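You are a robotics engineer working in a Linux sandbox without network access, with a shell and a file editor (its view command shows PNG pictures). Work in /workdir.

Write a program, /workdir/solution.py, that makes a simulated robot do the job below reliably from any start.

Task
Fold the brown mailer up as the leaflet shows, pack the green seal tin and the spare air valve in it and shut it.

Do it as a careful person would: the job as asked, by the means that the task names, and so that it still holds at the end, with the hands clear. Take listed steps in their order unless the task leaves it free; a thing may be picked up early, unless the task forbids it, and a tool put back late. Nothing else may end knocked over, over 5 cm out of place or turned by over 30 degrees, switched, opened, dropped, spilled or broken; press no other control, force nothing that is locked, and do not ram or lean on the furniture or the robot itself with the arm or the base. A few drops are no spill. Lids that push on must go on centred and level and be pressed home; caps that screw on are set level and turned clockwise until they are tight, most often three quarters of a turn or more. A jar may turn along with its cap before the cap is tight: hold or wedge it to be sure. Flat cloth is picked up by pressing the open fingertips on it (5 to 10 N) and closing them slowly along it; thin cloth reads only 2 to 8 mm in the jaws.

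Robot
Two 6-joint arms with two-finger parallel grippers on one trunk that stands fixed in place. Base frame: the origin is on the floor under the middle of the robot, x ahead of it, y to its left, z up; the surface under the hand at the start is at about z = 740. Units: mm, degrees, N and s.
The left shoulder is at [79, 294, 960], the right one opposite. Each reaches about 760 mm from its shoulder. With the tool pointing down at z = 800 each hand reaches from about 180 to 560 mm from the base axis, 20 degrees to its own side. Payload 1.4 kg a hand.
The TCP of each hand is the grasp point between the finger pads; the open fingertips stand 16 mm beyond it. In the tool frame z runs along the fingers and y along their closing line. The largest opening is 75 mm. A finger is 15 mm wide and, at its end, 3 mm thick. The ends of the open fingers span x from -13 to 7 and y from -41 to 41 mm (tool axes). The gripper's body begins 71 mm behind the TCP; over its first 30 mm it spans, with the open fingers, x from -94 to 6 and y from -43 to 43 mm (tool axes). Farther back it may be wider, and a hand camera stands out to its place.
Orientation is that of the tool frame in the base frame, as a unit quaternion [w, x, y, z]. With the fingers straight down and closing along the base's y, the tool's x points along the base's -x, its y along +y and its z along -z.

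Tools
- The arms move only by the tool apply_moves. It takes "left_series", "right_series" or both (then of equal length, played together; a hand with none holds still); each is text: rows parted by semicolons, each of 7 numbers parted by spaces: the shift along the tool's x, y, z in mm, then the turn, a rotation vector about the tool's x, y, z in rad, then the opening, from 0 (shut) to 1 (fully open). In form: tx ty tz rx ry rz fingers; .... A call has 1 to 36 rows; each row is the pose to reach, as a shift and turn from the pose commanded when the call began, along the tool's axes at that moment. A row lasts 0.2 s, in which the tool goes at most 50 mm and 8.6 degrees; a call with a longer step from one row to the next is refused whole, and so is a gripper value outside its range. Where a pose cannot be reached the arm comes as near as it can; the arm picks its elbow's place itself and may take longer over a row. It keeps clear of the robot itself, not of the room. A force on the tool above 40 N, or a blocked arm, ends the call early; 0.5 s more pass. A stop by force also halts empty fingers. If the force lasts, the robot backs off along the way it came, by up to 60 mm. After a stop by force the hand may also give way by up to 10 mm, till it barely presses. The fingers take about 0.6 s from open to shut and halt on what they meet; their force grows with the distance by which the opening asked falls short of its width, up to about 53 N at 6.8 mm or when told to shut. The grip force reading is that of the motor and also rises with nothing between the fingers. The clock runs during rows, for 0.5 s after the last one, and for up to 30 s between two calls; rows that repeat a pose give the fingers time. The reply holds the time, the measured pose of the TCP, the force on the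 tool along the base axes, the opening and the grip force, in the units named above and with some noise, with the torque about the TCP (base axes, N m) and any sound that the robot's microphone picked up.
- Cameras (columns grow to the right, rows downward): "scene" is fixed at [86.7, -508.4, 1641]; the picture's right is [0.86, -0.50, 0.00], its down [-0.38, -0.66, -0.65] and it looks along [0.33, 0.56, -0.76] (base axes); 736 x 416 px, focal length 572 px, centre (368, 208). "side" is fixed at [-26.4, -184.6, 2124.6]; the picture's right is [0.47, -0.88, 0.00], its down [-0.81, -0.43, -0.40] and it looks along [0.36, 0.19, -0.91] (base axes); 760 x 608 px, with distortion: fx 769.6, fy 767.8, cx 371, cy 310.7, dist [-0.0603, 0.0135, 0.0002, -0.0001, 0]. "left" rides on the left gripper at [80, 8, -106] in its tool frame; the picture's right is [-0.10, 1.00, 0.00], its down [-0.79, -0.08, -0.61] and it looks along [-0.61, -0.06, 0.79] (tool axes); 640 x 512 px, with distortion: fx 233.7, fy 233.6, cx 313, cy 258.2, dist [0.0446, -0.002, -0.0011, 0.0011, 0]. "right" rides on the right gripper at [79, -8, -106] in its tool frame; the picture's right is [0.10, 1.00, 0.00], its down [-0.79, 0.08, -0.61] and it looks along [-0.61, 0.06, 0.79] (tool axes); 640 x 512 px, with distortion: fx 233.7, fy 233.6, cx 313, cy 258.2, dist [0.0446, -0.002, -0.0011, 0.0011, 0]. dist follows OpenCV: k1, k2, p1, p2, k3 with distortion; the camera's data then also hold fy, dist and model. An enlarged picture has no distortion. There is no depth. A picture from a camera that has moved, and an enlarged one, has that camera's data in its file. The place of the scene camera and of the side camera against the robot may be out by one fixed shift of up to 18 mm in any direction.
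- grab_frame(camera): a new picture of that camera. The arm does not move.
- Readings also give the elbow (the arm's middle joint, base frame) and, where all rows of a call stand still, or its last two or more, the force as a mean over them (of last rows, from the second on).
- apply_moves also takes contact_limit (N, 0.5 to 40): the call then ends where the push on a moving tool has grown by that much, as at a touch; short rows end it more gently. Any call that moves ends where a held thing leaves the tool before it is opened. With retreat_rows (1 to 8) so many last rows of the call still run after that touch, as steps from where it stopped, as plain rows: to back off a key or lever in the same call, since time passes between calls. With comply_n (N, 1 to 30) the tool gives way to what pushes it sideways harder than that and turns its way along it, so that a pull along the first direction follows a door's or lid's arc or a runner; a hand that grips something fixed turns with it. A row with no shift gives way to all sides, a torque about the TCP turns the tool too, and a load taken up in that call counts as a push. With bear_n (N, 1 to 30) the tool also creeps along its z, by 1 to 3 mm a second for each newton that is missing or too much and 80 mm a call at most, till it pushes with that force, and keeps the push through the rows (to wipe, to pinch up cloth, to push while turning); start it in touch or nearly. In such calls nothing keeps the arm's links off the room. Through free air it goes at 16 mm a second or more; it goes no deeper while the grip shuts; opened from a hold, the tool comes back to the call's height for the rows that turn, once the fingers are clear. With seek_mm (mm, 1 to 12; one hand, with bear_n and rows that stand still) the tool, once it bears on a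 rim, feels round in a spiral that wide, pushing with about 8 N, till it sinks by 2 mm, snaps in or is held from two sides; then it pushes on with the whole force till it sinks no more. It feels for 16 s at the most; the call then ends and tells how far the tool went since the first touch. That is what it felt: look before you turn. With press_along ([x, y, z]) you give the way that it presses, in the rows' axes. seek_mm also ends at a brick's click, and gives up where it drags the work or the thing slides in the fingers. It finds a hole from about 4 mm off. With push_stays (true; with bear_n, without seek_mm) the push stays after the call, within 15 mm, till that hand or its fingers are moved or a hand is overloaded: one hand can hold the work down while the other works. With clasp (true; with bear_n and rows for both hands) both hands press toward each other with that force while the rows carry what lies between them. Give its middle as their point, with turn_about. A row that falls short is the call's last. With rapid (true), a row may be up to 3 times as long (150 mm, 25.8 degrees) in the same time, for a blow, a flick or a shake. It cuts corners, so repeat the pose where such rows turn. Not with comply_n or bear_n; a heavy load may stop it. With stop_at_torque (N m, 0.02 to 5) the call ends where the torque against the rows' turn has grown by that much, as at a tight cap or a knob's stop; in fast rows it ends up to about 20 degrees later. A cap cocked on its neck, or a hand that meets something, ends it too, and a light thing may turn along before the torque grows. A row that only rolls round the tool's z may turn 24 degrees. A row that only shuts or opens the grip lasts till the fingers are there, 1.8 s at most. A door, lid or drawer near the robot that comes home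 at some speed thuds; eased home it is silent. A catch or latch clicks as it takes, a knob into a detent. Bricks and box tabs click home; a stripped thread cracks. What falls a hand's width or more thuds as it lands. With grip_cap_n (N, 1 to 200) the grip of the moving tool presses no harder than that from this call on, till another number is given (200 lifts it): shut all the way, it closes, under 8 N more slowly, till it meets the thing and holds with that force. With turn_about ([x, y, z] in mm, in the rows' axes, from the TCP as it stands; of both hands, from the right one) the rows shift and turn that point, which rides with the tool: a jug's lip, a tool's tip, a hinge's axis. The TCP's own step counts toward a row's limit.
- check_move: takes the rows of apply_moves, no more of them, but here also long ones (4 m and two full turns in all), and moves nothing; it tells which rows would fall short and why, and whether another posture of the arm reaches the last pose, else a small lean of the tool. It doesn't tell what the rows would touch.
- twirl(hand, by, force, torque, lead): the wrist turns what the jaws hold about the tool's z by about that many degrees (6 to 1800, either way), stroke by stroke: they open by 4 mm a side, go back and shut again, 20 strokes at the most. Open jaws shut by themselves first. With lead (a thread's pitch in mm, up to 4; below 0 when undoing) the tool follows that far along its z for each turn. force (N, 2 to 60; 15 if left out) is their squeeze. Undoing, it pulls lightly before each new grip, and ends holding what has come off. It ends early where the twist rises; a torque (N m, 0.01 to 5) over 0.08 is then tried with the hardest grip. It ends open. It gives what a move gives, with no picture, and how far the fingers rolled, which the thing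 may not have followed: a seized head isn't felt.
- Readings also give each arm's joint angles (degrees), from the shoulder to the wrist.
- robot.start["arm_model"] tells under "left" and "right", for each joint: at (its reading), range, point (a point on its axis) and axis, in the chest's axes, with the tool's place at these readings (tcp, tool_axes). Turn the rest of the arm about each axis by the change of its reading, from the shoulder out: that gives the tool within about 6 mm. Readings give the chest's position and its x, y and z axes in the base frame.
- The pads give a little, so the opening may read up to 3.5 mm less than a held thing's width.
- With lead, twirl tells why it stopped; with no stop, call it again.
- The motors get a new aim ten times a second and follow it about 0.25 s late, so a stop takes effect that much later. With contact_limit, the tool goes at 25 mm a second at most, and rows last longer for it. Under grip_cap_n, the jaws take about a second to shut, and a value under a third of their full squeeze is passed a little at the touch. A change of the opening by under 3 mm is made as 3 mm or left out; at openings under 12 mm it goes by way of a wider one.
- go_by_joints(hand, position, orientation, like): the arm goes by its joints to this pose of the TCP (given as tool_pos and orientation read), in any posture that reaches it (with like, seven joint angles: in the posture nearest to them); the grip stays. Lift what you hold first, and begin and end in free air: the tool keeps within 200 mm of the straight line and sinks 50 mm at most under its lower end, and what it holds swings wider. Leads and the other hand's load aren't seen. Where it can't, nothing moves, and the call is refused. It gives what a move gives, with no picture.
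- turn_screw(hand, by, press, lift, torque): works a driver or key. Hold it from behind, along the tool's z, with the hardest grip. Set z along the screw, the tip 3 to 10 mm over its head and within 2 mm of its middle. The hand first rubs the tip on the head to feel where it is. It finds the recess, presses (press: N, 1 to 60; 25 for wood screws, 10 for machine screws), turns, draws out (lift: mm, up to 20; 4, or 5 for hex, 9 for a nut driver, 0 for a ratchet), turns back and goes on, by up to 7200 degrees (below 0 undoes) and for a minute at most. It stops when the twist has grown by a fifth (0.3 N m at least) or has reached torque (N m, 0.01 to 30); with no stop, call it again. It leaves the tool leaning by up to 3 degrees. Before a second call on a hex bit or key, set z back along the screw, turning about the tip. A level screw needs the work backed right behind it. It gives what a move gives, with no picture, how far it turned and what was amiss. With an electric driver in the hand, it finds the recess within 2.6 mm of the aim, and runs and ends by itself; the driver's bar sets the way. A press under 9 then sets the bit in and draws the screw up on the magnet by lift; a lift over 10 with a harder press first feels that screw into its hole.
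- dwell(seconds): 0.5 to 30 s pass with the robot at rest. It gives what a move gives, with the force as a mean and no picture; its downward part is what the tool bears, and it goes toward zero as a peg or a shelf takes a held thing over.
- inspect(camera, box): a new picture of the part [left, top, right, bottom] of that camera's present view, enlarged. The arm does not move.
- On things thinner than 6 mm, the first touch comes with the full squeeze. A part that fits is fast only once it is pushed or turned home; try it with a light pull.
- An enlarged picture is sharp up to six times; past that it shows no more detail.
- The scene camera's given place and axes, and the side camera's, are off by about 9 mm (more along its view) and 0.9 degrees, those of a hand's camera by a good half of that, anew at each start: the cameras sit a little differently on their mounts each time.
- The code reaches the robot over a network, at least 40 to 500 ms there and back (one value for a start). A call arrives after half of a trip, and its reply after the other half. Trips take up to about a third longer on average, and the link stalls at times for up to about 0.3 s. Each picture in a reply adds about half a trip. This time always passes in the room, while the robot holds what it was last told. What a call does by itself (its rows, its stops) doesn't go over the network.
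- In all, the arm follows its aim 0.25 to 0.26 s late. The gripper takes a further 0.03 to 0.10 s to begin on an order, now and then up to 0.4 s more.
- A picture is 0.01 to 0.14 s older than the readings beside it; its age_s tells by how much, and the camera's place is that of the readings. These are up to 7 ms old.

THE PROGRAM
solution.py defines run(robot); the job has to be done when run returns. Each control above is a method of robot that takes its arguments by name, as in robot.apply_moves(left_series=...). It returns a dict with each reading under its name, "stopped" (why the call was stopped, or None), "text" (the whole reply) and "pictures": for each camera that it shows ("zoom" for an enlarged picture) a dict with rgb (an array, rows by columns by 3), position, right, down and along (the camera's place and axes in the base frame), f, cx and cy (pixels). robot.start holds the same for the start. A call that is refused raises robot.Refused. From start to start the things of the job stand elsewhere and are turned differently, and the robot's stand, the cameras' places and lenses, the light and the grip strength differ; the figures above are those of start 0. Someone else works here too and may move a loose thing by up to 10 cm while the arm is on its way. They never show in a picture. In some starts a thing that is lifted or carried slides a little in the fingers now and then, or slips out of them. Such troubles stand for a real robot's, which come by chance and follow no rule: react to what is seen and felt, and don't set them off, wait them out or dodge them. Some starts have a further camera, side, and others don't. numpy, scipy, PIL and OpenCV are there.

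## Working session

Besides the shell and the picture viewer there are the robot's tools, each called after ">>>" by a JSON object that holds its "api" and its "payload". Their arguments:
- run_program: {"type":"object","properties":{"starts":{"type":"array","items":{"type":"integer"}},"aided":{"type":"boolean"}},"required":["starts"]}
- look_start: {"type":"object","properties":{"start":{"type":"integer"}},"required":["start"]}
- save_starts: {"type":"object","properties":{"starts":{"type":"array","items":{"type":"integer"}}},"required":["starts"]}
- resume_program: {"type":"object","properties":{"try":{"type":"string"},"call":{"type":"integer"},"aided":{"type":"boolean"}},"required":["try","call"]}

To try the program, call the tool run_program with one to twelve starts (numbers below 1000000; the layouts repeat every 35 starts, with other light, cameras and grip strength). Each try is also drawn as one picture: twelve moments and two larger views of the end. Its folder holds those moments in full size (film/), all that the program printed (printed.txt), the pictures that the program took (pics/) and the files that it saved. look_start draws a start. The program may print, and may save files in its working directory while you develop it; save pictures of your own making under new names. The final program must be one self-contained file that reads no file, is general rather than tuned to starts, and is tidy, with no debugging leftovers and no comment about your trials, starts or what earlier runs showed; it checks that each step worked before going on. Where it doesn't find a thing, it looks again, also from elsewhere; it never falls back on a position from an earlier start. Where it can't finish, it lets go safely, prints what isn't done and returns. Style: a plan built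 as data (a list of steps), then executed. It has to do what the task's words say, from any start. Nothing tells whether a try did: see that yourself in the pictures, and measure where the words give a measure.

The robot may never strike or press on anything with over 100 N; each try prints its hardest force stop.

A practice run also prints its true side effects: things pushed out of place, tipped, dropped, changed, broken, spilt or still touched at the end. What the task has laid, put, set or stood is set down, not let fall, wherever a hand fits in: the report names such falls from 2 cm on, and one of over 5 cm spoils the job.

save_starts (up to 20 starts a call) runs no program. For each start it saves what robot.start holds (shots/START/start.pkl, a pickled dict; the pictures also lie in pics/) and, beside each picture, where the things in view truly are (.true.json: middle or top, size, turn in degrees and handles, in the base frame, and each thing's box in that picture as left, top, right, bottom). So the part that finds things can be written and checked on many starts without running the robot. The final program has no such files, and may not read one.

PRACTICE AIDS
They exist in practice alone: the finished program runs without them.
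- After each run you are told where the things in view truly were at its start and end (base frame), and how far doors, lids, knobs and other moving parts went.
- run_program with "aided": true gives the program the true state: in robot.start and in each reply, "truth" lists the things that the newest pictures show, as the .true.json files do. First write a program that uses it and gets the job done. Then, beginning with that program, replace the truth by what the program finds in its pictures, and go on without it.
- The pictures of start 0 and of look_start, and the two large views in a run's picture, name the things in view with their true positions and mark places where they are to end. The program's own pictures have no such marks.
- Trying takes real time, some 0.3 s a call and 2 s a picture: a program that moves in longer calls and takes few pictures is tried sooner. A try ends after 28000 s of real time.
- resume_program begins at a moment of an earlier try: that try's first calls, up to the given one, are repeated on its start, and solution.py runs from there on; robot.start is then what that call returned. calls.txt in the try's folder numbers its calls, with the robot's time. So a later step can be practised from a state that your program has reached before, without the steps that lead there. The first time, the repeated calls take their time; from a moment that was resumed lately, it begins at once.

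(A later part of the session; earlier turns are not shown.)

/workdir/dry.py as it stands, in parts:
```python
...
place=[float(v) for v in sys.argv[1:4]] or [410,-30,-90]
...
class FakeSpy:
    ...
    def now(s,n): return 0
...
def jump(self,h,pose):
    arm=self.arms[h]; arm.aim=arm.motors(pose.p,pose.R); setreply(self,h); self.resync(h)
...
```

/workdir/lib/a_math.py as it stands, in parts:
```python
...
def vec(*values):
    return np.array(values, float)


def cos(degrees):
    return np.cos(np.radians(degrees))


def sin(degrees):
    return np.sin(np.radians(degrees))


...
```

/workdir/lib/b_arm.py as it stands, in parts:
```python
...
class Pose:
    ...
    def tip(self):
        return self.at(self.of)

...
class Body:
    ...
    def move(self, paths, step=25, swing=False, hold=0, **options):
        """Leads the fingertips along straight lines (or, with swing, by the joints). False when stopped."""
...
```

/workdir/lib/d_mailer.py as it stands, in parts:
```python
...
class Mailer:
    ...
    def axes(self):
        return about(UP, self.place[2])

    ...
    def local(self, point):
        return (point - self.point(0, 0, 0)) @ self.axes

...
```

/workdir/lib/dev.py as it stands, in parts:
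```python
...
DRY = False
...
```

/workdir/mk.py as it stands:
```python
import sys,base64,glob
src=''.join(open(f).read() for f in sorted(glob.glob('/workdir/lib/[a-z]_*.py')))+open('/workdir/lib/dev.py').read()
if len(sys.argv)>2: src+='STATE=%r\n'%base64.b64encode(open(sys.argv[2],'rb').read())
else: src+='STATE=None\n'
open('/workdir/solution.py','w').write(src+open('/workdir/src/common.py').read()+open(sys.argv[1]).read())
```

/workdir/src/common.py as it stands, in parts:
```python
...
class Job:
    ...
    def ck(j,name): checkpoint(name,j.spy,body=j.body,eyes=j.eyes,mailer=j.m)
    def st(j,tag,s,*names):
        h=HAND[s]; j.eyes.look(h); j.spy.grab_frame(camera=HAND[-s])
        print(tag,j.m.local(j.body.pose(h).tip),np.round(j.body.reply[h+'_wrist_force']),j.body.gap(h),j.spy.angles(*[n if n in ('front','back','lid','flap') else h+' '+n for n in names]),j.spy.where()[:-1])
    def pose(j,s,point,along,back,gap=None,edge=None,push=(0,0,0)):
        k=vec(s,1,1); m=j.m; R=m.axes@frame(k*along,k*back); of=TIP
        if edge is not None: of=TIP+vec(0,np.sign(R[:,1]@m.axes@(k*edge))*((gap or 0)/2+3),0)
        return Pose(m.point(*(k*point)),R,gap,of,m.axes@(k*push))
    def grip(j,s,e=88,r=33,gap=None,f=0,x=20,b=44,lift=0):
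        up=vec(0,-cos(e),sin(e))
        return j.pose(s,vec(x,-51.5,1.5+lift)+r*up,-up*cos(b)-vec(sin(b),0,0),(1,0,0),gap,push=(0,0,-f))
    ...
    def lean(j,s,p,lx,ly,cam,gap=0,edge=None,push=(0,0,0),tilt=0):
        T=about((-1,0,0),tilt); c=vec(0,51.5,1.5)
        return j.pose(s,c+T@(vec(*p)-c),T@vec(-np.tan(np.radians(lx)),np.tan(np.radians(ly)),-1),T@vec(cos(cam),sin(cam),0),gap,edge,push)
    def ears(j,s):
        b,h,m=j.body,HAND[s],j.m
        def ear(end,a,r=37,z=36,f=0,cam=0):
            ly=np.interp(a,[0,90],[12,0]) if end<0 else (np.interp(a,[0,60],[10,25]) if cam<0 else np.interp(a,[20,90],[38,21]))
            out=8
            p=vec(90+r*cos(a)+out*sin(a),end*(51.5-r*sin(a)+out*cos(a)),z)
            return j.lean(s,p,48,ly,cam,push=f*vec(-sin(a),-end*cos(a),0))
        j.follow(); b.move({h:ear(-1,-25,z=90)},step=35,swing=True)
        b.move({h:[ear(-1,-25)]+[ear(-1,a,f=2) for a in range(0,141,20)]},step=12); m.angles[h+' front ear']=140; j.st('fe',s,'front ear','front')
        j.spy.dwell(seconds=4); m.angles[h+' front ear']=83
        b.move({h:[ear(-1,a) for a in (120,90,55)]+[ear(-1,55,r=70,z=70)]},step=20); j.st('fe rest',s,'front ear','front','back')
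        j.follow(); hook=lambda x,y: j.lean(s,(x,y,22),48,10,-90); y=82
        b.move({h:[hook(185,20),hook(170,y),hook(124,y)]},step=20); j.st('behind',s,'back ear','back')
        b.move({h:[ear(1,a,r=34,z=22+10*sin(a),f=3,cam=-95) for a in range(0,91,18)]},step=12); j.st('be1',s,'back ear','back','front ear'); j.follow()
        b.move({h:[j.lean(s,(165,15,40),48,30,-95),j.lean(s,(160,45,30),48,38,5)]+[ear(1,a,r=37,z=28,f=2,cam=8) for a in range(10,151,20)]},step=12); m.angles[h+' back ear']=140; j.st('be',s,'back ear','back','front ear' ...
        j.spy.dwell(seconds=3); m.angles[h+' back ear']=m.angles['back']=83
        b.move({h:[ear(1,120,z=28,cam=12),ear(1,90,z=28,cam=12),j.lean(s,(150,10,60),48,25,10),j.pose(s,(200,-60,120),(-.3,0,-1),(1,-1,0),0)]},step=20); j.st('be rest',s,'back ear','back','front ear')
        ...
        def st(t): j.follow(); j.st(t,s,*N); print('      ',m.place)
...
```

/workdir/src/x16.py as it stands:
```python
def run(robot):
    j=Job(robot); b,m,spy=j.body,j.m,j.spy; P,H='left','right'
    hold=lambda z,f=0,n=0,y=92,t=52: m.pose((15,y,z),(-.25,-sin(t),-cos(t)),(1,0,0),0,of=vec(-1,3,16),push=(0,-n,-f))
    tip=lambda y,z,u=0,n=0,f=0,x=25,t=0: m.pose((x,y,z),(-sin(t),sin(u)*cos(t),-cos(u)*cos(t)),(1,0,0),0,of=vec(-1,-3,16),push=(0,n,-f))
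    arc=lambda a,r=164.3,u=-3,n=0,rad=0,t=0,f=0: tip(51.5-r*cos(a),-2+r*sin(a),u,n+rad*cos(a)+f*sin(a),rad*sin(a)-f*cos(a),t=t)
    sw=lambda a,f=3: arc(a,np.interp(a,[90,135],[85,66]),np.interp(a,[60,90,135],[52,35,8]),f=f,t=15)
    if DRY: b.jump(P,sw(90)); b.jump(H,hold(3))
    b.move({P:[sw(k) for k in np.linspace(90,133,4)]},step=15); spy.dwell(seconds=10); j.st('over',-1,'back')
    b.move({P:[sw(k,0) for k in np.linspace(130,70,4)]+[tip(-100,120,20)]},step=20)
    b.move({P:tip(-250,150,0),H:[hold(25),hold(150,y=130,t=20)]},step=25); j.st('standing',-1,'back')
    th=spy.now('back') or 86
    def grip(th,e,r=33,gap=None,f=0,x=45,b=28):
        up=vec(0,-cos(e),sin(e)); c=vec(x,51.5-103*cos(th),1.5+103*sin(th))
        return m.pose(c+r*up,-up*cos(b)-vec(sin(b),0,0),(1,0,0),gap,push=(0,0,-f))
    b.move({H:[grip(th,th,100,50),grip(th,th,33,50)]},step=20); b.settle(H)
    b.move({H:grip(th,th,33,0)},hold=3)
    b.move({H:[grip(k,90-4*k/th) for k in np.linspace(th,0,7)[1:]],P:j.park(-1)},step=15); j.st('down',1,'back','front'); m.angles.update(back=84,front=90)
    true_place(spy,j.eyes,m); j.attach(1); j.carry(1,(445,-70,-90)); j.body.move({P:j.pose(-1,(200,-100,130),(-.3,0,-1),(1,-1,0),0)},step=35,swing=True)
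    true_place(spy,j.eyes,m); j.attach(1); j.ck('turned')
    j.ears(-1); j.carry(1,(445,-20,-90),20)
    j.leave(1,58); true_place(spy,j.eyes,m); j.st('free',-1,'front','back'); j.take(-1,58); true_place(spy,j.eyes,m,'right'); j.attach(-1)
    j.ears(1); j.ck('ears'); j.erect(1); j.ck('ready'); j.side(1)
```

View /workdir/v/s.png

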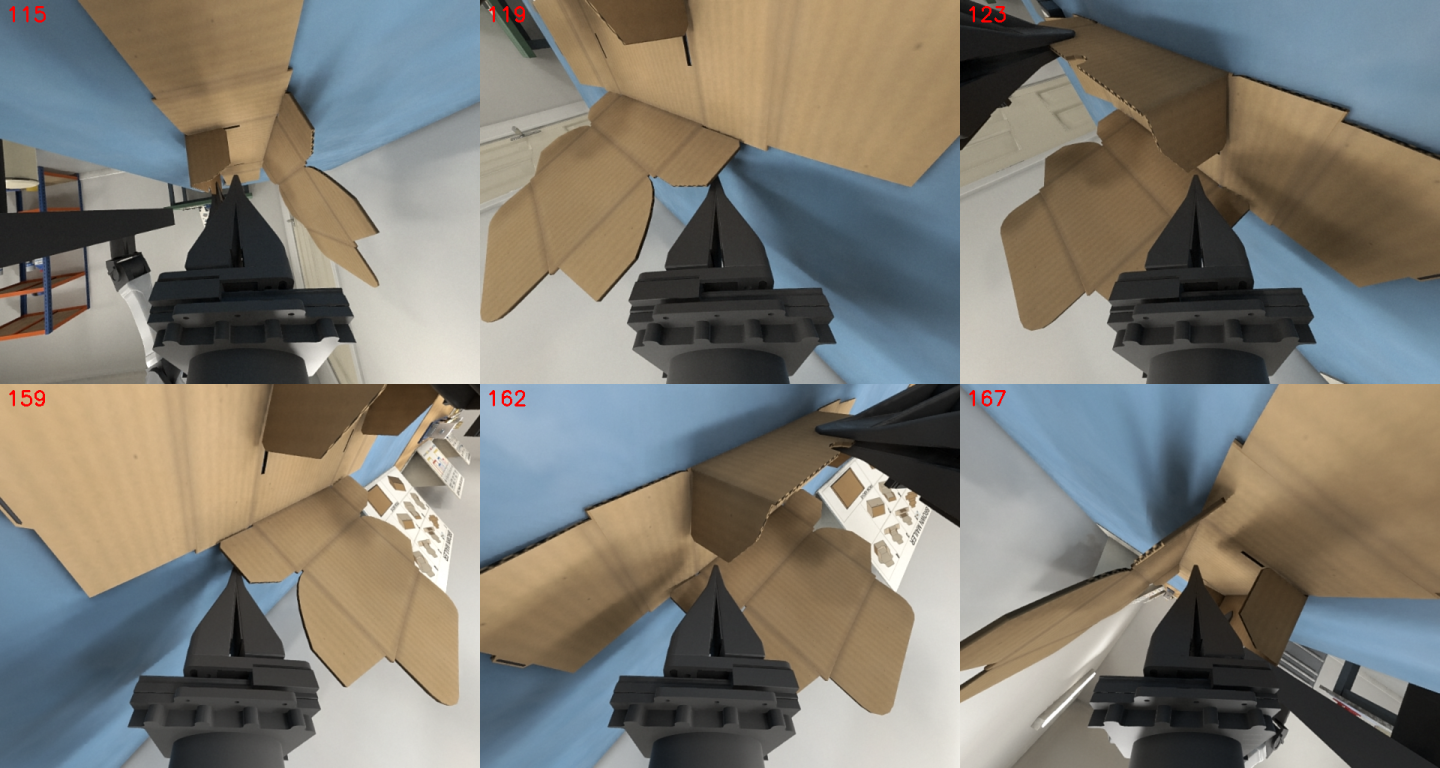

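```bash
cd /workdir && python3 - <<'E'
s=open('src/common.py').read()
s=s.replace("hook(124,y)","hook(112,y)").replace("ear(1,a,r=34,z=22+10*sin(a),f=3,cam=-95) for a in range(0,91,18)","ear(1,a,r=22+6*sin(a),z=22+10*sin(a),f=3.5,cam=-95) for a in range(0,91,18)").replace("ear(1,a,r=37,z=28,f=2,cam=8)","ear(1,a,r=31,z=28,f=2.5,cam=8)")
s=s.replace("j.lean(s,(160,45,30),48,38,5)]+[ear(1,a,r=31,z=28,f=2.5,cam=8) for a in range(10,151,20)]","j.lean(s,(150,48,30),48,38,5)]+[ear(1,a,r=31,z=28,f=2.5,cam=8) for a in range(25,146,20)]")
open('src/common.py','w').write(s)
s=open('src/x16.py').read()
a=s.index("    sw=lambda"); b=s.index("    th=spy.now")
s=s[:a]+'''    sw=lambda a,f=3: arc(a,np.interp(a,[90,135],[85,75]),np.interp(a,[60,90,135,165],[52,35,10,3]),f=f,t=15)
    if DRY: b.jump(P,sw(90)); b.jump(H,hold(3))
    b.move({P:[sw(k) for k in (100,115)]},step=15); b.move({P:[sw(k,0) for k in (100,80,62)]},step=15)
    b.move({H:[hold(3,2),hold(20),hold(20,y=202),hold(3,4,y=202)]},step=12); b.move({H:hold(3,12,2,y=202)},step=3); j.st('moved',-1,'back','lid')
    b.move({P:[sw(k) for k in (80,100,120,140)]},step=15); j.st(140,-1,'back','lid','left back ear','left outer')
    b.move({P:[sw(k,6) for k in (155,166)]},step=10); j.st(166,-1,'back','lid','left back ear','left outer','front'); spy.dwell(seconds=8); j.st('over',-1,'back','lid','left back ear','left outer')
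    b.move({P:[sw(k,0) for k in np.linspace(150,70,5)]+[tip(-100,120,20)]},step=20); j.st('rest',-1,'back','lid','left back ear','left outer')
    b.move({P:tip(-250,150,0),H:[hold(3,2,y=202),hold(25,y=202),hold(150,y=202,t=20)]},step=25); j.st('standing',-1,'back','lid','left back ear'); j.ck('standing')
'''+s[b:]
s=s[:s.index("    j.ears(-1)")]
open('src/x17.py','w').write(s)
E
python3 mk.py src/x17.py runs/041_start17/ck_s90.pkl && python3 dry.py 478 32 -171
```

```text
  DRY run 740 rtable 10 carriage
  DRY run 740 rtable 10 carriage
  DRY run 742 lJ -6 J3 row 3/4
  DRY run 744 rtable 10 carriage
dry time 34.0
```

>>> {"api": "resume_program", "payload": {"try": "041_start17", "call": 62, "aided": true}}

```text
start 17: the program ran to its end; ended at 164 s after 34 calls; force stops 0; side effects: none; picture: runs/051_start17/film.png
truly, at the start (base frame, mm): brown mailer middle [478.0, 32.0, 741.0], turned -171.0 degrees; green seal tin middle [373.0, 213.0, 748.0], turned -3.0 degrees; brown mailer inside top [479.0, 28.0, 743.0], turned -171.0 degrees; spare air valve middle [382.0, -257.0, 749.0], turned 108.0 degrees; brown mailer right front ear middle [355.0, 95.0, 741.0], turned to -0.0 degrees (shut 90.0, open 0.0); brown mailer right lid wing middle [400.0, -144.0, 741.0], turned to 0.0 degrees (shut 90.0, open 0.0); brown mailer right back ear middle [379.0, -64.0, 741.0], turned to 0.0 degrees (shut 90.0, open 0.0); brown mailer front wall middle [466.0, 113.0, 741.0], turned to 0.0 degrees (shut 90.0, open 0.0); brown mailer right inner wall middle [290.0, 3.0, 741.0], turned to -0.0 degrees (shut 90.0, open 0.0); brown mailer right wall top middle [322.0, 8.0, 741.0], turned to -0.0 degrees (shut 90.0, open 0.0); brown mailer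 right outer wall middle [356.0, 13.0, 741.0], turned to -0.0 degrees (shut 90.0, open 0.0); brown mailer lid middle [503.0, -128.0, 741.0], turned to -0.0 degrees (shut 90.0, open 0.0); brown mailer back wall middle [491.0, -49.0, 741.0], turned to -0.0 degrees (shut 90.0, open 0.0); brown mailer tuck flap middle [515.0, -204.0, 741.0], turned to -0.0 degrees (shut 90.0, open 0.0); brown mailer left front ear middle [577.0, 129.0, 741.0], turned to -0.0 degrees (shut 90.0, open 0.0); brown mailer left outer wall middle [601.0, 51.0, 741.0], turned to -0.0 degrees (shut 90.0, open 0.0)
truly, at the end (base frame, mm): brown mailer middle [501.0, -90.0, 779.0], turned -172.0 degrees; green seal tin middle [373.0, 213.0, 748.0], turned -3.0 degrees; brown mailer inside top [502.0, -94.0, 777.0], turned -172.0 degrees; spare air valve middle [379.0, -259.0, 749.0], turned 103.0 degrees; brown mailer right outer wall middle [379.0, -108.0, 779.0], turned to 0.0 degrees (shut 90.0, open 0.0); brown mailer right wall top middle [345.0, -113.0, 779.0], turned to -0.2 degrees (shut 90.0, open 0.0); brown mailer right back ear middle [399.0, -170.0, 746.0], turned to 0.8 degrees (shut 90.0, open 0.0); brown mailer right inner wall middle [313.0, -118.0, 779.0], turned to -0.1 degrees (shut 90.0, open 0.0); brown mailer right front ear middle [381.0, -45.0, 805.0], turned to 0.4 degrees (shut 90.0, open 0.0); brown mailer right lid wing middle [419.0, -250.0, 755.0], turned to 1.4 degrees (shut 90.0, open 0.0); brown mailer back wall middle [511.0, -156.0, 745.0], turned to 52.6 degrees (shut 90.0, open 0.0); brown mailer front wall middle [492.0, -28.0, 804.0], turned to -69.8 degrees (shut 90.0, open 0.0); brown mailer lid middle [522.0, -235.0, 755.0], turned to 0.7 degrees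 (shut 90.0, open 0.0); brown mailer tuck flap middle [533.0, -310.0, 764.0], turned to -0.0 degrees (shut 90.0, open 0.0); brown mailer left back ear middle [622.0, -138.0, 746.0], turned to 1.2 degrees (shut 90.0, open 0.0); brown mailer left outer wall middle [624.0, -73.0, 779.0], turned to 0.4 degrees (shut 90.0, open 0.0)
truly, parts that move: brown mailer right front ear turns from 90 (shut) to 0 (open) degrees: -0 at the start, -0.1 to 0.4 on the way, 0.4 at the end; brown mailer right lid wing turns from 90 (shut) to 0 (open) degrees: 0 at the start, 0 to 14.1 on the way, 1.4 at the end; brown mailer right back ear turns from 90 (shut) to 0 (open) degrees: 0 at the start, 0 to 0.9 on the way, 0.8 at the end; brown mailer front wall turns from 90 (shut) to 0 (open) degrees: 0 at the start, -128.2 to 1.3 on the way, -69.8 at the end; brown mailer right inner wall turns from 90 (shut) to 0 (open) degrees: -0 at the start, -0.1 to -0 on the way, -0.1 at the end; brown mailer right wall top turns from 90 (shut) to 0 (open) degrees: -0 at the start, -0.2 to -0 on the way, -0.2 at the end; brown mailer right outer wall turns from 90 (shut) to 0 (open) degrees: -0 at the start, -0.9 to 1.5 on the way, 0 at the end; brown mailer lid turns from 90 (shut) to 0 (open) degrees: -0 at the start, -0 to 4.7 on the way, 0.7 at the end
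moved [27.7  9.7 69.9] [0. 0. 2.] 0.0 back=54 lid=4 [501.0, -98.0, 784.0] -171.
140 [ 21.2 149.6  77.1] [-1.  3. 24.] 0.0 back=90 lid=4 [506.0, -128.0, 793.0] -171.
   LIMIT left joint 3 [-44.4  83.2  13.4  69.3  11.5 -48.7]
166 [ 26.1 118.2   9.7] [2. 3. 5.] 0.0 back=104 lid=5 front=-127 [508.0, -140.0, 792.0] -171.
over [ 26.1 118.2   9.7] [2. 3. 5.] 0.0 back=104 lid=5 [507.0, -140.0, 792.0] -171.
rest [  24.2 -100.1  120.4] [-9.  0.  0.] 0.0 back=57 lid=5 [501.0, -99.0, 785.0] -171.
standing [  26.1 -249.9  152. ] [ 0. -0. -2.] 0.0 back=53 lid=1 [501.0, -90.0, 779.0] -172.
CHECKPOINT standing call 83
   LIMIT right joint 4 [ 58.6  74.6  13.  101.7 -43.5  49.2]
   SHORT 84 right hand out of reach, approached as far as the arm can: row 13 (row 13: joint 4 at its end (1 is at the shoulder); short by 15.0 mm and 4.0 degrees)
   LIMIT right joint 4 [ 55.8  78.9  13.   94.6 -43.8  45.4]
   LIMIT right joint 4 [ 55.8  78.9  13.   94.6 -43.8  45.4]
   LIMIT right joint 4 [ 55.8  78.9  13.   94.6 -43.8  45.4]
   LIMIT right joint 4 [ 55.8  78.9  13.   94.6 -43.8  45.4]
   LIMIT right joint 4 [ 55.8  78.9  13.   94.6 -43.8  45.4]
down [ 60.3 -65.   73.9] [-0.  0.  2.] 0.0 back=53? front=-70 [501.0, -90.0, 779.0] -172.
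   place [ 501.  -90. -172.] was [ 474.7   33.4 -170.5] 
   place [ 501.  -90. -172.] was [417.  -60.6 -90.7] 
CHECKPOINT turned call 96
```

```bash
cd /workdir && python3 - <<'E'
s=open('src/x17.py').read()
a=s.index("    sw=lambda"); b=s.index("    th=spy.now")
s=s[:a]+'''    sw=lambda a,f=3: arc(a,np.interp(a,[90,135],[85,72]),np.interp(a,[60,90,135,165],[52,35,15,15]),f=f,t=15)
    if DRY: b.jump(P,sw(90)); b.jump(H,hold(3))
    b.move({P:[sw(k) for k in (100,115,134)]},step=15); j.st(134,-1,'back','lid')
    b.move({H:[hold(5,0),hold(20,y=120),hold(120,y=250,t=40)]},step=15); j.st('out',-1,'back','lid')
    b.move({P:[sw(k,4) for k in (150,)]},step=10); j.st(150,-1,'back','lid','left back ear','left outer')
    b.move({P:[sw(k,6) for k in (166,)]},step=10); j.st(166,-1,'back','lid','left back ear','left outer','front'); spy.dwell(seconds=8); j.st('over',-1,'back','lid','left back ear','left outer')
    b.move({P:[sw(k,0) for k in np.linspace(150,70,5)]+[tip(-100,120,20)]},step=20); j.st('standing',-1,'back','lid','left back ear','left outer'); j.ck('standing')
    b.move({P:tip(-250,150,0)},step=25)
    if not DRY:
        t=spy.truth['brown mailer']; th=spy.now('back'); m.place[2]=t['yaw']; m.place[:2]=t['centre'][:2]-(m.axes@vec(0,51.5-51.5*cos(th),0))[:2]; print(m.place)
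'''+s[b:]
s=s.replace("b.move({H:[grip(th,th,100,50),grip(th,th,33,50)]},step=20)","b.move({H:[hold(230,y=200,t=20),grip(th,th,100,50)]},step=30,swing=True); b.move({H:grip(th,th,33,50)},step=20)")
open('src/x17.py','w').write(s)
E
python3 mk.py src/x17.py runs/041_start17/ck_s90.pkl && python3 dry.py 478 32 -171
```

```text
  DRY run 739 hands 19 finger-finger row 4/5
  DRY run 740 hands 18 finger-finger row 0/15
dry time 30.400000000000002
```

>>> {"api": "resume_program", "payload": {"try": "041_start17", "call": 62, "aided": true}}

```text
start 17: the program ran to its end; ended at 156 s after 31 calls; force stops 1, the hardest at 40 N; side effects: parcel front is still touched; picture: runs/052_start17/film.png
truly, at the start (base frame, mm): brown mailer middle [478.0, 32.0, 741.0], turned -171.0 degrees; green seal tin middle [373.0, 213.0, 748.0], turned -3.0 degrees; brown mailer inside top [479.0, 28.0, 743.0], turned -171.0 degrees; spare air valve middle [382.0, -257.0, 749.0], turned 108.0 degrees; brown mailer right front ear middle [355.0, 95.0, 741.0], turned to -0.0 degrees (shut 90.0, open 0.0); brown mailer right lid wing middle [400.0, -144.0, 741.0], turned to 0.0 degrees (shut 90.0, open 0.0); brown mailer right back ear middle [379.0, -64.0, 741.0], turned to 0.0 degrees (shut 90.0, open 0.0); brown mailer front wall middle [466.0, 113.0, 741.0], turned to 0.0 degrees (shut 90.0, open 0.0); brown mailer right inner wall middle [290.0, 3.0, 741.0], turned to -0.0 degrees (shut 90.0, open 0.0); brown mailer right wall top middle [322.0, 8.0, 741.0], turned to -0.0 degrees (shut 90.0, open 0.0); brown mailer right outer wall middle [356.0, 13.0, 741.0], turned to -0.0 degrees (shut 90.0, open 0.0); brown mailer lid middle [503.0, -128.0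, 741.0], turned to -0.0 degrees (shut 90.0, open 0.0); brown mailer back wall middle [491.0, -49.0, 741.0], turned to -0.0 degrees (shut 90.0, open 0.0); brown mailer tuck flap middle [515.0, -204.0, 741.0], turned to -0.0 degrees (shut 90.0, open 0.0); brown mailer left front ear middle [577.0, 129.0, 741.0], turned to -0.0 degrees (shut 90.0, open 0.0); brown mailer left outer wall middle [601.0, 51.0, 741.0], turned to -0.0 degrees (shut 90.0, open 0.0)
truly, at the end (base frame, mm): brown mailer middle [451.0, -72.0, 742.0], turned -91.0 degrees; green seal tin middle [373.0, 213.0, 748.0], turned -3.0 degrees; brown mailer inside top [455.0, -72.0, 743.0], turned -91.0 degrees; spare air valve middle [442.0, -328.0, 749.0], turned 27.0 degrees; brown mailer front wall middle [399.0, -71.0, 772.0], turned to 88.5 degrees (shut 90.0, open 0.0); brown mailer right front ear middle [397.0, -184.0, 771.0], turned to -0.1 degrees (shut 90.0, open 0.0); brown mailer right outer wall middle [449.0, -196.0, 742.0], turned to 0.6 degrees (shut 90.0, open 0.0); brown mailer right wall top middle [449.0, -230.0, 742.0], turned to -0.0 degrees (shut 90.0, open 0.0); brown mailer back wall middle [521.0, -73.0, 766.0], turned to 52.1 degrees (shut 90.0, open 0.0); brown mailer right back ear middle [519.0, -185.0, 764.0], turned to 0.3 degrees (shut 90.0, open 0.0); brown mailer left front ear middle [400.0, 41.0, 771.0], turned to -0.1 degrees (shut 90.0, open 0.0); brown mailer right inner wall middle [448.0, -263.0, 743.0], turned to -0.0 degrees (shut 90.0, open 0.0); brown mailer left inner wall middle [453.0, 119.0, 742.0], turned to -0.0 degrees (shut 90.0, open 0.0); brown mailer left wall top middle [453.0, 86.0, 742.0], turned to -0.0 degrees (shut 90.0, open 0.0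); brown mailer lid middle [572.0, -74.0, 828.0], turned to -1.5 degrees (shut 90.0, open 0.0); brown mailer right lid wing middle [571.0, -178.0, 828.0], turned to -1.3 degrees (shut 90.0, open 0.0)
truly, parts that move: brown mailer right front ear turns from 90 (shut) to 0 (open) degrees: -0 at the start, -0.1 to -0 on the way, -0.1 at the end; brown mailer right lid wing turns from 90 (shut) to 0 (open) degrees: 0 at the start, -1.3 to 0.2 on the way, -1.3 at the end; brown mailer right back ear turns from 90 (shut) to 0 (open) degrees: 0 at the start, -0.1 to 0.3 on the way, 0.3 at the end; brown mailer front wall turns from 90 (shut) to 0 (open) degrees: 0 at the start, -2 to 89.1 on the way, 88.5 at the end; brown mailer right inner wall turns from 90 (shut) to 0 (open) degrees: -0 at the start, -0 to -0 on the way, -0 at the end; brown mailer right wall top turns from 90 (shut) to 0 (open) degrees: -0 at the start, -0 to -0 on the way, -0 at the end; brown mailer right outer wall turns from 90 (shut) to 0 (open) degrees: -0 at the start, -1.2 to 0.8 on the way, 0.6 at the end; brown mailer lid turns from 90 (shut) to 0 (open) degrees: -0 at the start, -1.6 to 0.8 on the way, -1.5 at the end
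134 [ 22.3 111.5  59.5] [-5.  7. 10.] 0.0 back=136 lid=1 [492.0, -55.0, 777.0] -171.
out [ 25.2 106.6  51.2] [-1.  2.  2.] 0.0 back=81 lid=1 [505.0, -96.0, 793.0] -173.
150 [ 28.9 113.5  30.3] [-9.  8.  2.] 0.0 back=81 lid=1 [508.0, -102.0, 793.0] -174.
166 [ 28.6 116.6   6.8] [-4.  5.  2.] 0.0 back=80 lid=1 front=-0 [510.0, -104.0, 793.0] -174.
over [ 28.6 116.6   6.8] [-4.  5.  2.] 0.0 back=80 lid=1 [510.0, -104.0, 793.0] -174.
standing [ 22.4 -97.4 120.6] [-8.  2. -1.] 0.0 back=72 lid=1 [510.0, -98.0, 791.0] -174.
CHECKPOINT standing call 80
[ 506.3  -63.  -174. ]
down [ 42.4 -51.3  36.9] [-0.  0.  9.] 2.4 back=50 front=89 [507.0, -63.0, 741.0] -174.
   place [ 507.  -63. -174.] was [ 506.3  -63.  -174. ] 
   STOP 91 stopped in row 21 (right hand): the force on the tool passed its limit at 40 N (the readings are from after th
   place [451. -72. -91.] was [446.6 -69.7 -89.9] 
CHECKPOINT turned call 93
```

```bash
cd /workdir && cat runs/052_start17/calls.txt | tail -32 | cut -c1-110; ls runs/052_start17/film
```

```text
62 103.8 s grab_frame
63 105.8 s apply_moves
64 106.0 s grab_frame
65 106.5 s grab_frame
66 110.9 s apply_moves
67 111.2 s grab_frame
68 111.6 s grab_frame
69 113.2 s apply_moves
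70 113.5 s grab_frame
71 113.9 s grab_frame
72 115.4 s apply_moves
73 115.8 s grab_frame
74 116.2 s grab_frame
75 125.2 s dwell
76 125.5 s grab_frame
77 125.9 s grab_frame
78 130.3 s apply_moves
79 130.6 s grab_frame
80 131.0 s grab_frame
81 133.4 s apply_moves
82 137.0 s apply_moves
83 138.6 s apply_moves
84 139.6 s apply_moves
85 140.6 s apply_moves
86 142.6 s apply_moves
87 146.8 s apply_moves
88 147.2 s grab_frame
89 147.6 s grab_frame
90 148.1 s grab_frame
91 153.4 s apply_moves
92 155.8 s apply_moves
93 156.1 s grab_frame
00_104s.png
01_111s.png
02_111s.png
03_125s.png
04_133s.png
05_133s.png
06_141s.png
07_141s.png
08_148s.png
09_156s.png
10_156s.png
11_156s.png
```

View /workdir/runs/052_start17/film.png

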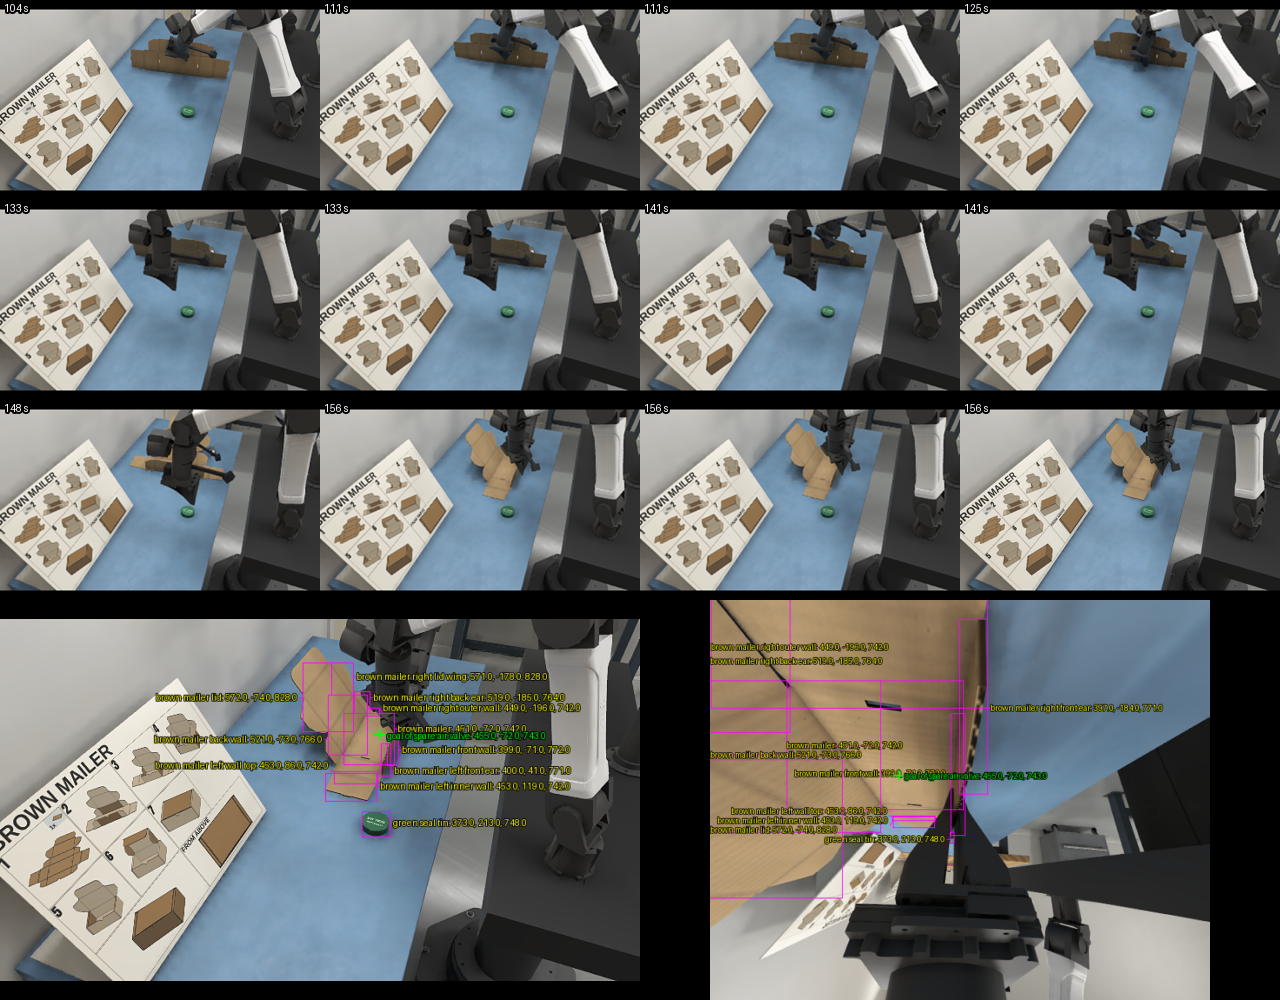

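```bash
cd /workdir && python3 - <<'E'
s=open('src/x17.py').read()
a=s.index("    b.move({P:[sw(k) for k in (100,115,134)]}"); b=s.index("    if not DRY:")
s=s[:a]+'''    b.move({P:[sw(k) for k in (100,115,134)]},step=15); spy.dwell(seconds=3)
    b.move({P:[sw(k,0) for k in (115,90,70,52)]},step=20)
    b.move({H:[hold(3,2),hold(60,y=100),hold(60,y=200,t=45),hold(12,y=200,t=45)]},step=15); b.move({H:[hold(3,4,y=200,t=45),hold(3,12,2,y=200,t=45)]},step=4); j.st('moved',-1,'back','lid')
    b.move({P:[sw(k) for k in (75,100,120,140)]},step=15); j.st(140,-1,'back','lid','left back ear','left outer')
    b.move({P:[sw(k,5) for k in (155,166)]},step=10); j.st(166,-1,'back','lid','left back ear','left outer','front'); spy.dwell(seconds=8); j.st('over',-1,'back','lid','left back ear','left outer')
    b.move({P:[sw(k,0) for k in np.linspace(150,75,5)]+[tip(-100,120,20)]},step=20); j.st('rest',-1,'back','lid','left back ear','left outer')
    b.move({P:tip(-250,150,0),H:[hold(3,2,y=200,t=45),hold(60,y=205,t=45)]},step=25); j.st('standing',-1,'back','lid','left back ear'); j.ck('standing')
'''+s[b:]
s=s.replace("(445,-70,-90)","(445,-30,-90),50")
open('src/x17.py','w').write(s)
E
python3 mk.py src/x17.py runs/041_start17/ck_s90.pkl && python3 dry.py 478 32 -171
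```

```text
  DRY run 739 hands 19 finger-finger row 4/5
dry time 37.4
```

>>> {"api": "resume_program", "payload": {"try": "041_start17", "call": 62, "aided": true}}

```text
start 17: the program ran to its end; ended at 170 s after 38 calls; force stops 0; side effects: none; picture: runs/053_start17/film.png
truly, at the start (base frame, mm): brown mailer middle [478.0, 32.0, 741.0], turned -171.0 degrees; green seal tin middle [373.0, 213.0, 748.0], turned -3.0 degrees; brown mailer inside top [479.0, 28.0, 743.0], turned -171.0 degrees; spare air valve middle [382.0, -257.0, 749.0], turned 108.0 degrees; brown mailer right front ear middle [355.0, 95.0, 741.0], turned to -0.0 degrees (shut 90.0, open 0.0); brown mailer right lid wing middle [400.0, -144.0, 741.0], turned to 0.0 degrees (shut 90.0, open 0.0); brown mailer right back ear middle [379.0, -64.0, 741.0], turned to 0.0 degrees (shut 90.0, open 0.0); brown mailer front wall middle [466.0, 113.0, 741.0], turned to 0.0 degrees (shut 90.0, open 0.0); brown mailer right inner wall middle [290.0, 3.0, 741.0], turned to -0.0 degrees (shut 90.0, open 0.0); brown mailer right wall top middle [322.0, 8.0, 741.0], turned to -0.0 degrees (shut 90.0, open 0.0); brown mailer right outer wall middle [356.0, 13.0, 741.0], turned to -0.0 degrees (shut 90.0, open 0.0); brown mailer lid middle [503.0, -128.0, 741.0], turned to -0.0 degrees (shut 90.0, open 0.0); brown mailer back wall middle [491.0, -49.0, 741.0], turned to -0.0 degrees (shut 90.0, open 0.0); brown mailer tuck flap middle [515.0, -204.0, 741.0], turned to -0.0 degrees (shut 90.0, open 0.0); brown mailer left front ear middle [577.0, 129.0, 741.0], turned to -0.0 degrees (shut 90.0, open 0.0); brown mailer left outer wall middle [601.0, 51.0, 741.0], turned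 to -0.0 degrees (shut 90.0, open 0.0)
truly, at the end (base frame, mm): brown mailer middle [562.0, 18.0, 741.0], turned 173.0 degrees; green seal tin middle [373.0, 213.0, 748.0], turned -3.0 degrees; brown mailer inside top [561.0, 14.0, 743.0], turned 173.0 degrees; spare air valve middle [382.0, -257.0, 749.0], turned 108.0 degrees; brown mailer right lid wing middle [451.0, -31.0, 851.0], turned to 0.4 degrees (shut 90.0, open 0.0); brown mailer right back ear middle [443.0, -26.0, 770.0], turned to 0.5 degrees (shut 90.0, open 0.0); brown mailer right outer wall middle [439.0, 32.0, 742.0], turned to 0.1 degrees (shut 90.0, open 0.0); brown mailer right wall top middle [405.0, 36.0, 742.0], turned to -0.1 degrees (shut 90.0, open 0.0); brown mailer right inner wall middle [372.0, 40.0, 742.0], turned to -0.1 degrees (shut 90.0, open 0.0); brown mailer right front ear middle [459.0, 111.0, 742.0], turned to 1.4 degrees (shut 90.0, open 0.0); brown mailer lid middle [555.0, -43.0, 851.0], turned to 16.4 degrees (shut 90.0, open 0.0); brown mailer back wall middle [555.0, -40.0, 771.0], turned to 77.3 degrees (shut 90.0, open 0.0); brown mailer front wall middle [571.0, 99.0, 742.0], turned to 0.1 degrees (shut 90.0, open 0.0); brown mailer tuck flap middle [555.0, -38.0, 927.0], turned to 1.1 degrees (shut 90.0, open 0.0); brown mailer left lid wing middle [658.0, -55.0, 851.0], turned to 1.2 degrees (shut 90.0, open 0.0); brown mailer left back ear middle [667.0, -54.0, 770.0], turned to -3.4 degrees (shut 90.0, open 0.0)
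truly, parts that move: brown mailer right front ear turns from 90 (shut) to 0 (open) degrees: -0 at the start, -0.1 to 1.4 on the way, 1.4 at the end; brown mailer right lid wing turns from 90 (shut) to 0 (open) degrees: 0 at the start, 0 to 0.4 on the way, 0.4 at the end; brown mailer right back ear turns from 90 (shut) to 0 (open) degrees: 0 at the start, -16.9 to 0.5 on the way, 0.5 at the end; brown mailer front wall turns from 90 (shut) to 0 (open) degrees: 0 at the start, -14.2 to 1.3 on the way, 0.1 at the end; brown mailer right inner wall turns from 90 (shut) to 0 (open) degrees: -0 at the start, -0.2 to -0 on the way, -0.1 at the end; brown mailer right wall top turns from 90 (shut) to 0 (open) degrees: -0 at the start, -0.3 to -0 on the way, -0.1 at the end; brown mailer right outer wall turns from 90 (shut) to 0 (open) degrees: -0 at the start, -1.5 to 0.7 on the way, 0.1 at the end; brown mailer lid turns from 90 (shut) to 0 (open) degrees: -0 at the start, -0 to 36.8 on the way, 16.4 at the end
moved [27.1 -2.5 62.9] [0. 0. 3.] 0.0 back=72 lid=0 [489.0, -3.0, 791.0] -172.
140 [ 19.7 126.7  57.1] [-4.  4. 10.] 0.0 back=138 lid=13 [498.0, -65.0, 781.0] -172.
166 [ 20.9 144.1  36.8] [-4.  4. 26.] 0.0 back=144 lid=36 front=-10 [500.0, -82.0, 779.0] -173.
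over [ 20.9 144.1  36.8] [-4.  4. 26.] 0.0 back=145 lid=37 [501.0, -83.0, 779.0] -173.
rest [ 21.  -97.4 120. ] [-8.  1. -0.] 0.0 back=90 lid=16 [493.0, -31.0, 808.0] -172.
standing [  26.4 -249.5  151.8] [ 1. -0. -3.] 0.0 back=88 lid=16 [508.0, -31.0, 839.0] -173.
CHECKPOINT standing call 84
[ 502.    18.2 -173. ]
down [ 48.9 -49.5  37.9] [0. 0. 3.] 0.0 back=77 front=0 [562.0, 18.0, 741.0] 173.
   place [562.  18. 173.] was [ 502.    18.2 -173. ] 
   LIMIT right joint 6 [ 24.8  80.6  13.  114.2   1.3 185. ]
   SHORT 96 right hand out of reach, approached as far as the arm can: row 15 (row 15: joint 4 at its end (1 is at the shoulder); short by 10.0 mm and 6.0 degrees)
   SHORT 97 right hand out of reach, approached as far as the arm can: row 1 (row 1: joint 4 at its end (1 is at the shoulder); short by 6.0 mm and 5.0 degrees)
   LIMIT left joint 6 [-52.2  78.2  13.4 102.7   8.5 159.2]
   SHORT 98 left hand out of reach, approached as far as the arm can: row 13 (row 13: the arm would meet the other arm; short by 7.0 mm and 3.0 degrees)
   SHORT 99 left hand out of reach, approached as far as the arm can: row 1 (row 1: the arm would meet the other arm; short by 17.0 mm and 6.0 degrees)
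   place [562.  18. 173.] was [ 426.  -110.5  106.3] 
CHECKPOINT turned call 100
```

```bash
cd /workdir && python3 - <<'E'
s=open('src/x16.py').read()
a=s.index("    sw=lambda"); b=s.index("    th=spy.now")
s=s[:a]+'''    sw=lambda a,f=3: arc(a,np.interp(a,[90,135],[85,55]),np.interp(a,[60,90,135,160],[52,35,18,15]),f=f,t=15)
    if DRY: b.jump(P,sw(90)); b.jump(H,hold(3))
    b.move({P:[sw(k) for k in (110,130)]},step=15); b.move({P:[sw(k,0) for k in (110,80,60)]},step=15)
    b.move({H:[hold(3,2),hold(40,y=100),hold(12,y=107,t=57)]},step=15); b.move({H:[hold(3,4,y=107,t=57),hold(3,14,2,y=107,t=57)]},step=4)
    b.move({P:[sw(k) for k in (80,110,135)]+[sw(156,8)]},step=12); spy.dwell(seconds=8); j.st('over',-1,'back','lid','front','left back ear'); print(m.local(b.pose(H).tip))
    b.move({P:[sw(k,0) for k in np.linspace(135,70,4)]+[tip(-100,120,20)]},step=20)
    b.move({P:tip(-250,150,0),H:[hold(3,2,y=107,t=57),hold(25,y=130,t=57),hold(150,y=170,t=20)]},step=25); j.st('standing',-1,'back','front','lid'); j.ck('standing')
    if not DRY:
        t=spy.truth['brown mailer']; th=spy.now('back'); m.place[2]=t['yaw']; m.place[:2]=t['centre'][:2]-(m.axes@vec(0,51.5-51.5*cos(th),0))[:2]; print(m.place)
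'''+s[b:]
s=s.replace("b.move({H:[grip(th,th,100,50),grip(th,th,33,50)]},step=20)","b.move({H:[hold(220,y=170,t=20),grip(th,th,100,60)]},step=30,swing=True); b.move({H:grip(th,th,33,60)},step=20)").replace("(445,-70,-90)","(445,-60,-90),50")
open('src/x18.py','w').write(s)
E
python3 mk.py src/x18.py runs/041_start17/ck_s90.pkl && python3 dry.py 478 32 -171
```

```text
  DRY run 740 rtable 4 body; rtipz -3 ; rpanel 1 body-lid
  DRY run 741 hands 16 finger-finger row 11/12
  DRY run 743 rtable 4 body; rtipz -3 
  DRY ears 693 lpanel 5 body-left wing; llid 5 body-left wing row 21
  DRY ears 694 llid 1 carriage-left wing row 6; lpanel 1 carriage-left wing
  DRY ears 693 rpanel 5 body-right wing; rlid 5 body-right wing row 21
  DRY ears 694 rlid 1 carriage-right wing row 6; rpanel 1 carriage-right wing
  DRY erect 709 rlid 7 body-right wing row 7
  DRY erect 709 rlid -1 body-right wing row 2; rpanel -1 carriage-right wing
  DRY erect 710 rlid -1 carriage-right wing row 0
  DRY side 726 rpanel -0 carriage-right inner
dry time 132.4
```

>>> {"api": "resume_program", "payload": {"try": "041_start17", "call": 62, "aided": true}}

```text
start 17: the program ran to its end; ended at 306 s after 115 calls; force stops 0; side effects: parcel front is still touched; picture: runs/054_start17/film.png
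truly, at the start (base frame, mm): brown mailer middle [478.0, 32.0, 741.0], turned -171.0 degrees; green seal tin middle [373.0, 213.0, 748.0], turned -3.0 degrees; brown mailer inside top [479.0, 28.0, 743.0], turned -171.0 degrees; spare air valve middle [382.0, -257.0, 749.0], turned 108.0 degrees; brown mailer right front ear middle [355.0, 95.0, 741.0], turned to -0.0 degrees (shut 90.0, open 0.0); brown mailer right lid wing middle [400.0, -144.0, 741.0], turned to 0.0 degrees (shut 90.0, open 0.0); brown mailer right back ear middle [379.0, -64.0, 741.0], turned to 0.0 degrees (shut 90.0, open 0.0); brown mailer front wall middle [466.0, 113.0, 741.0], turned to 0.0 degrees (shut 90.0, open 0.0); brown mailer right inner wall middle [290.0, 3.0, 741.0], turned to -0.0 degrees (shut 90.0, open 0.0); brown mailer right wall top middle [322.0, 8.0, 741.0], turned to -0.0 degrees (shut 90.0, open 0.0); brown mailer right outer wall middle [356.0, 13.0, 741.0], turned to -0.0 degrees (shut 90.0, open 0.0); brown mailer lid middle [503.0, -128.0, 741.0], turned to -0.0 degrees (shut 90.0, open 0.0); brown mailer back wall middle [491.0, -49.0, 741.0], turned to -0.0 degrees (shut 90.0, open 0.0); brown mailer tuck flap middle [515.0, -204.0, 741.0], turned to -0.0 degrees (shut 90.0, open 0.0); brown mailer left front ear middle [577.0, 129.0, 741.0], turned to -0.0 degrees (shut 90.0, open 0.0); brown mailer left outer wall middle [601.0, 51.0, 741.0], turned to -0.0 degrees (shut 90.0, open 0.0)
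truly, at the end (base frame, mm): brown mailer middle [448.0, -18.0, 741.0], turned -90.0 degrees; green seal tin middle [372.0, 214.0, 748.0], turned -3.0 degrees; brown mailer inside top [452.0, -18.0, 743.0], turned -90.0 degrees; spare air valve middle [401.0, -304.0, 749.0], turned 93.0 degrees; brown mailer front wall middle [397.0, -18.0, 772.0], turned to 91.6 degrees (shut 90.0, open 0.0); brown mailer left front ear middle [419.0, 79.0, 770.0], turned to 71.6 degrees (shut 90.0, open 0.0); brown mailer right front ear middle [419.0, -112.0, 770.0], turned to 77.7 degrees (shut 90.0, open 0.0); brown mailer right back ear middle [487.0, -114.0, 776.0], turned to 74.3 degrees (shut 90.0, open 0.0); brown mailer right outer wall middle [448.0, -142.0, 742.0], turned to 1.6 degrees (shut 90.0, open 0.0); brown mailer right lid wing middle [533.0, -122.0, 847.0], turned to 0.4 degrees (shut 90.0, open 0.0); brown mailer left back ear middle [487.0, 78.0, 776.0], turned to 75.2 degrees (shut 90.0, open 0.0); brown mailer right inner wall middle [448.0, -193.0, 773.0], turned to -0.1 degrees (shut 90.0, open 0.0); brown mailer left outer wall middle [448.0, 106.0, 742.0], turned to 0.5 degrees (shut 90.0, open 0.0); brown mailer back wall middle [508.0, -18.0, 771.0], turned to 72.6 degrees (shut 90.0, open 0.0); brown mailer right wall top middle [448.0, -174.0, 746.0], turned to 53.4 degrees (shut 90.0, open 0.0); brown mailer lid middle [533.0, -18.0, 847.0], turned to -0.5 degrees (shut 90.0, open 0.0)
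truly, parts that move: brown mailer right front ear turns from 90 (shut) to 0 (open) degrees: -0 at the start, -0.1 to 133.5 on the way, 77.7 at the end; brown mailer right lid wing turns from 90 (shut) to 0 (open) degrees: 0 at the start, -2.8 to 0.4 on the way, 0.4 at the end; brown mailer right back ear turns from 90 (shut) to 0 (open) degrees: 0 at the start, -0.8 to 129.4 on the way, 74.3 at the end; brown mailer front wall turns from 90 (shut) to 0 (open) degrees: 0 at the start, 0 to 92.8 on the way, 91.6 at the end; brown mailer right inner wall turns from 90 (shut) to 0 (open) degrees: -0 at the start, -0.1 to 12.2 on the way, -0.1 at the end; brown mailer right wall top turns from 90 (shut) to 0 (open) degrees: -0 at the start, -0.1 to 97.9 on the way, 53.4 at the end; brown mailer right outer wall turns from 90 (shut) to 0 (open) degrees: -0 at the start, -3.6 to 10.4 on the way, 1.6 at the end; brown mailer lid turns from 90 (shut) to 0 (open) degrees: -0 at the start, -2.4 to 1.7 on the way, -0.5 at the end
6.0, -63.0, 741.0] -90.
be1 [-95.4  21.2  34. ] [ 6. -0. -3.] 0.0 LBE=86 back=80 LFE=81 [445.0, -63.0, 741.0] -90.
be [-67.4  33.8  34.2] [-5.  4.  4.] 0.0 LBE=131 back=70 LFE=81 [446.0, -63.0, 741.0] -90.
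be rest [-199.7  -56.8  119.2] [-6.  2. -0.] 0.0 LBE=131? back=70 LFE=72 [446.0, -63.0, 741.0] -90.
   place [452. -24. -90.] was [446.3 -23.6 -90.2] 
free [-163.4  -71.6  119.9] [-4.  1.  0.] 0.0 front=52 back=70? [452.0, -24.0, 741.0] -90.
   place [455. -20. -90.] was [452. -24. -90.] 
fe [ 68.5 -25.2  35.9] [ 7. -1. -3.] 0.0 RFE=134 front=90 [454.0, -20.0, 742.0] -90.
fe rest [136.8   5.8  71.4] [-6.  1.  2.] 0.0 RFE=78 front=90 back=70 [453.0, -20.0, 742.0] -90.
behind [113.4  83.1  21.1] [11. -2. -4.] 0.0 RBE=2 back=70 [453.0, -19.0, 742.0] -90.
be1 [97.4 20.7 34.6] [ 6. -2. -4.] 0.0 RBE=84 back=79 RFE=78 [446.0, -21.0, 741.0] -91.
be [70.2 34.  34.2] [-4. -2.  4.] 0.0 RBE=129 back=69 RFE=78 [446.0, -20.0, 741.0] -91.
be rest [201.7 -55.2 118.9] [-7.  0. -2.] 0.0 RBE=74 back=69 RFE=78 [446.0, -20.0, 741.0] -91.
CHECKPOINT ears call 143
erect [83.8 54.1 25.1] [12. -6. -0.] 0.0 back=93 RBE=74 lid=-2 RW=-3 [442.0, -17.0, 741.0] -90.
erected [202.3  19.8  26.9] [ 8. -3. -4.] 0.0 back=78 RBE=74 lid=-0 RW=-3? [443.0, -17.0, 741.0] -89.
CHECKPOINT ready call 151
down [191.3 -17.1  19.3] [ 2. -2. -6.] 0.0 RO=9 RT=13 RI=12 back=73 RBE=74 RFE=78 front=91 [447.0, -17.0, 741.0] -90.
       [441.  -16.2 -90.2]
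raised [114.3 -18.2  80.7] [ 6. -2. -3.] 40.2 RO=10 RT=98 RI=10 back=73 RBE=74 RFE=78 front=91 [448.0, -17.0, 741.0] -90.
       [442.  -17.2 -90. ]
flat [ 80.5 -17.7  56.8] [-1. -1.  2.] 43.2 RO=2 RT=53 RI=-0 back=73 RBE=74 RFE=78 front=91 [448.0, -17.0, 741.0] -90.
       [442.1 -17.  -89.9]
CHECKPOINT flat call 162
135 [ 86.5 -15.4  35.1] [-5. -3.  2.] 35.2 RO=2 RT=53 RI=-0 back=73 RBE=74 RFE=78 front=91 [448.0, -17.0, 741.0] -90.
       [442.2 -16.9 -89.8]
160 [ 88.1 -12.5  32. ] [-4. -3.  0.] 22.0 RO=2 RT=53 RI=-0 back=73 RBE=74 RFE=78 front=91 [448.0, -17.0, 741.0] -90.
       [442.2 -16.9 -89.8]
CHECKPOINT 160 call 168
[]
shut [ 90.9 -13.2  30.9] [-6. -5.  8.] 2.0 RO=2 RT=53 RI=-0 back=73 RBE=74 RFE=91 front=92 [448.0, -18.0, 741.0] -90.
       [442.5 -17.  -89.7]
open [ 94.6 -17.2  27.4] [ 2.  2. -2.] 36.0 RO=2 RT=53 RI=-0 back=73 RBE=74 RFE=78 front=92 [448.0, -18.0, 741.0] -90.
       [442.3 -16.9 -89.6]
left [90.1 -8.3 87.3] [ 0.  1. -4.] 36.0 RO=2 RT=53 RI=-0 back=73 RBE=74 RFE=78 front=92 [448.0, -18.0, 741.0] -90.
       [442.3 -16.9 -89.6]
```

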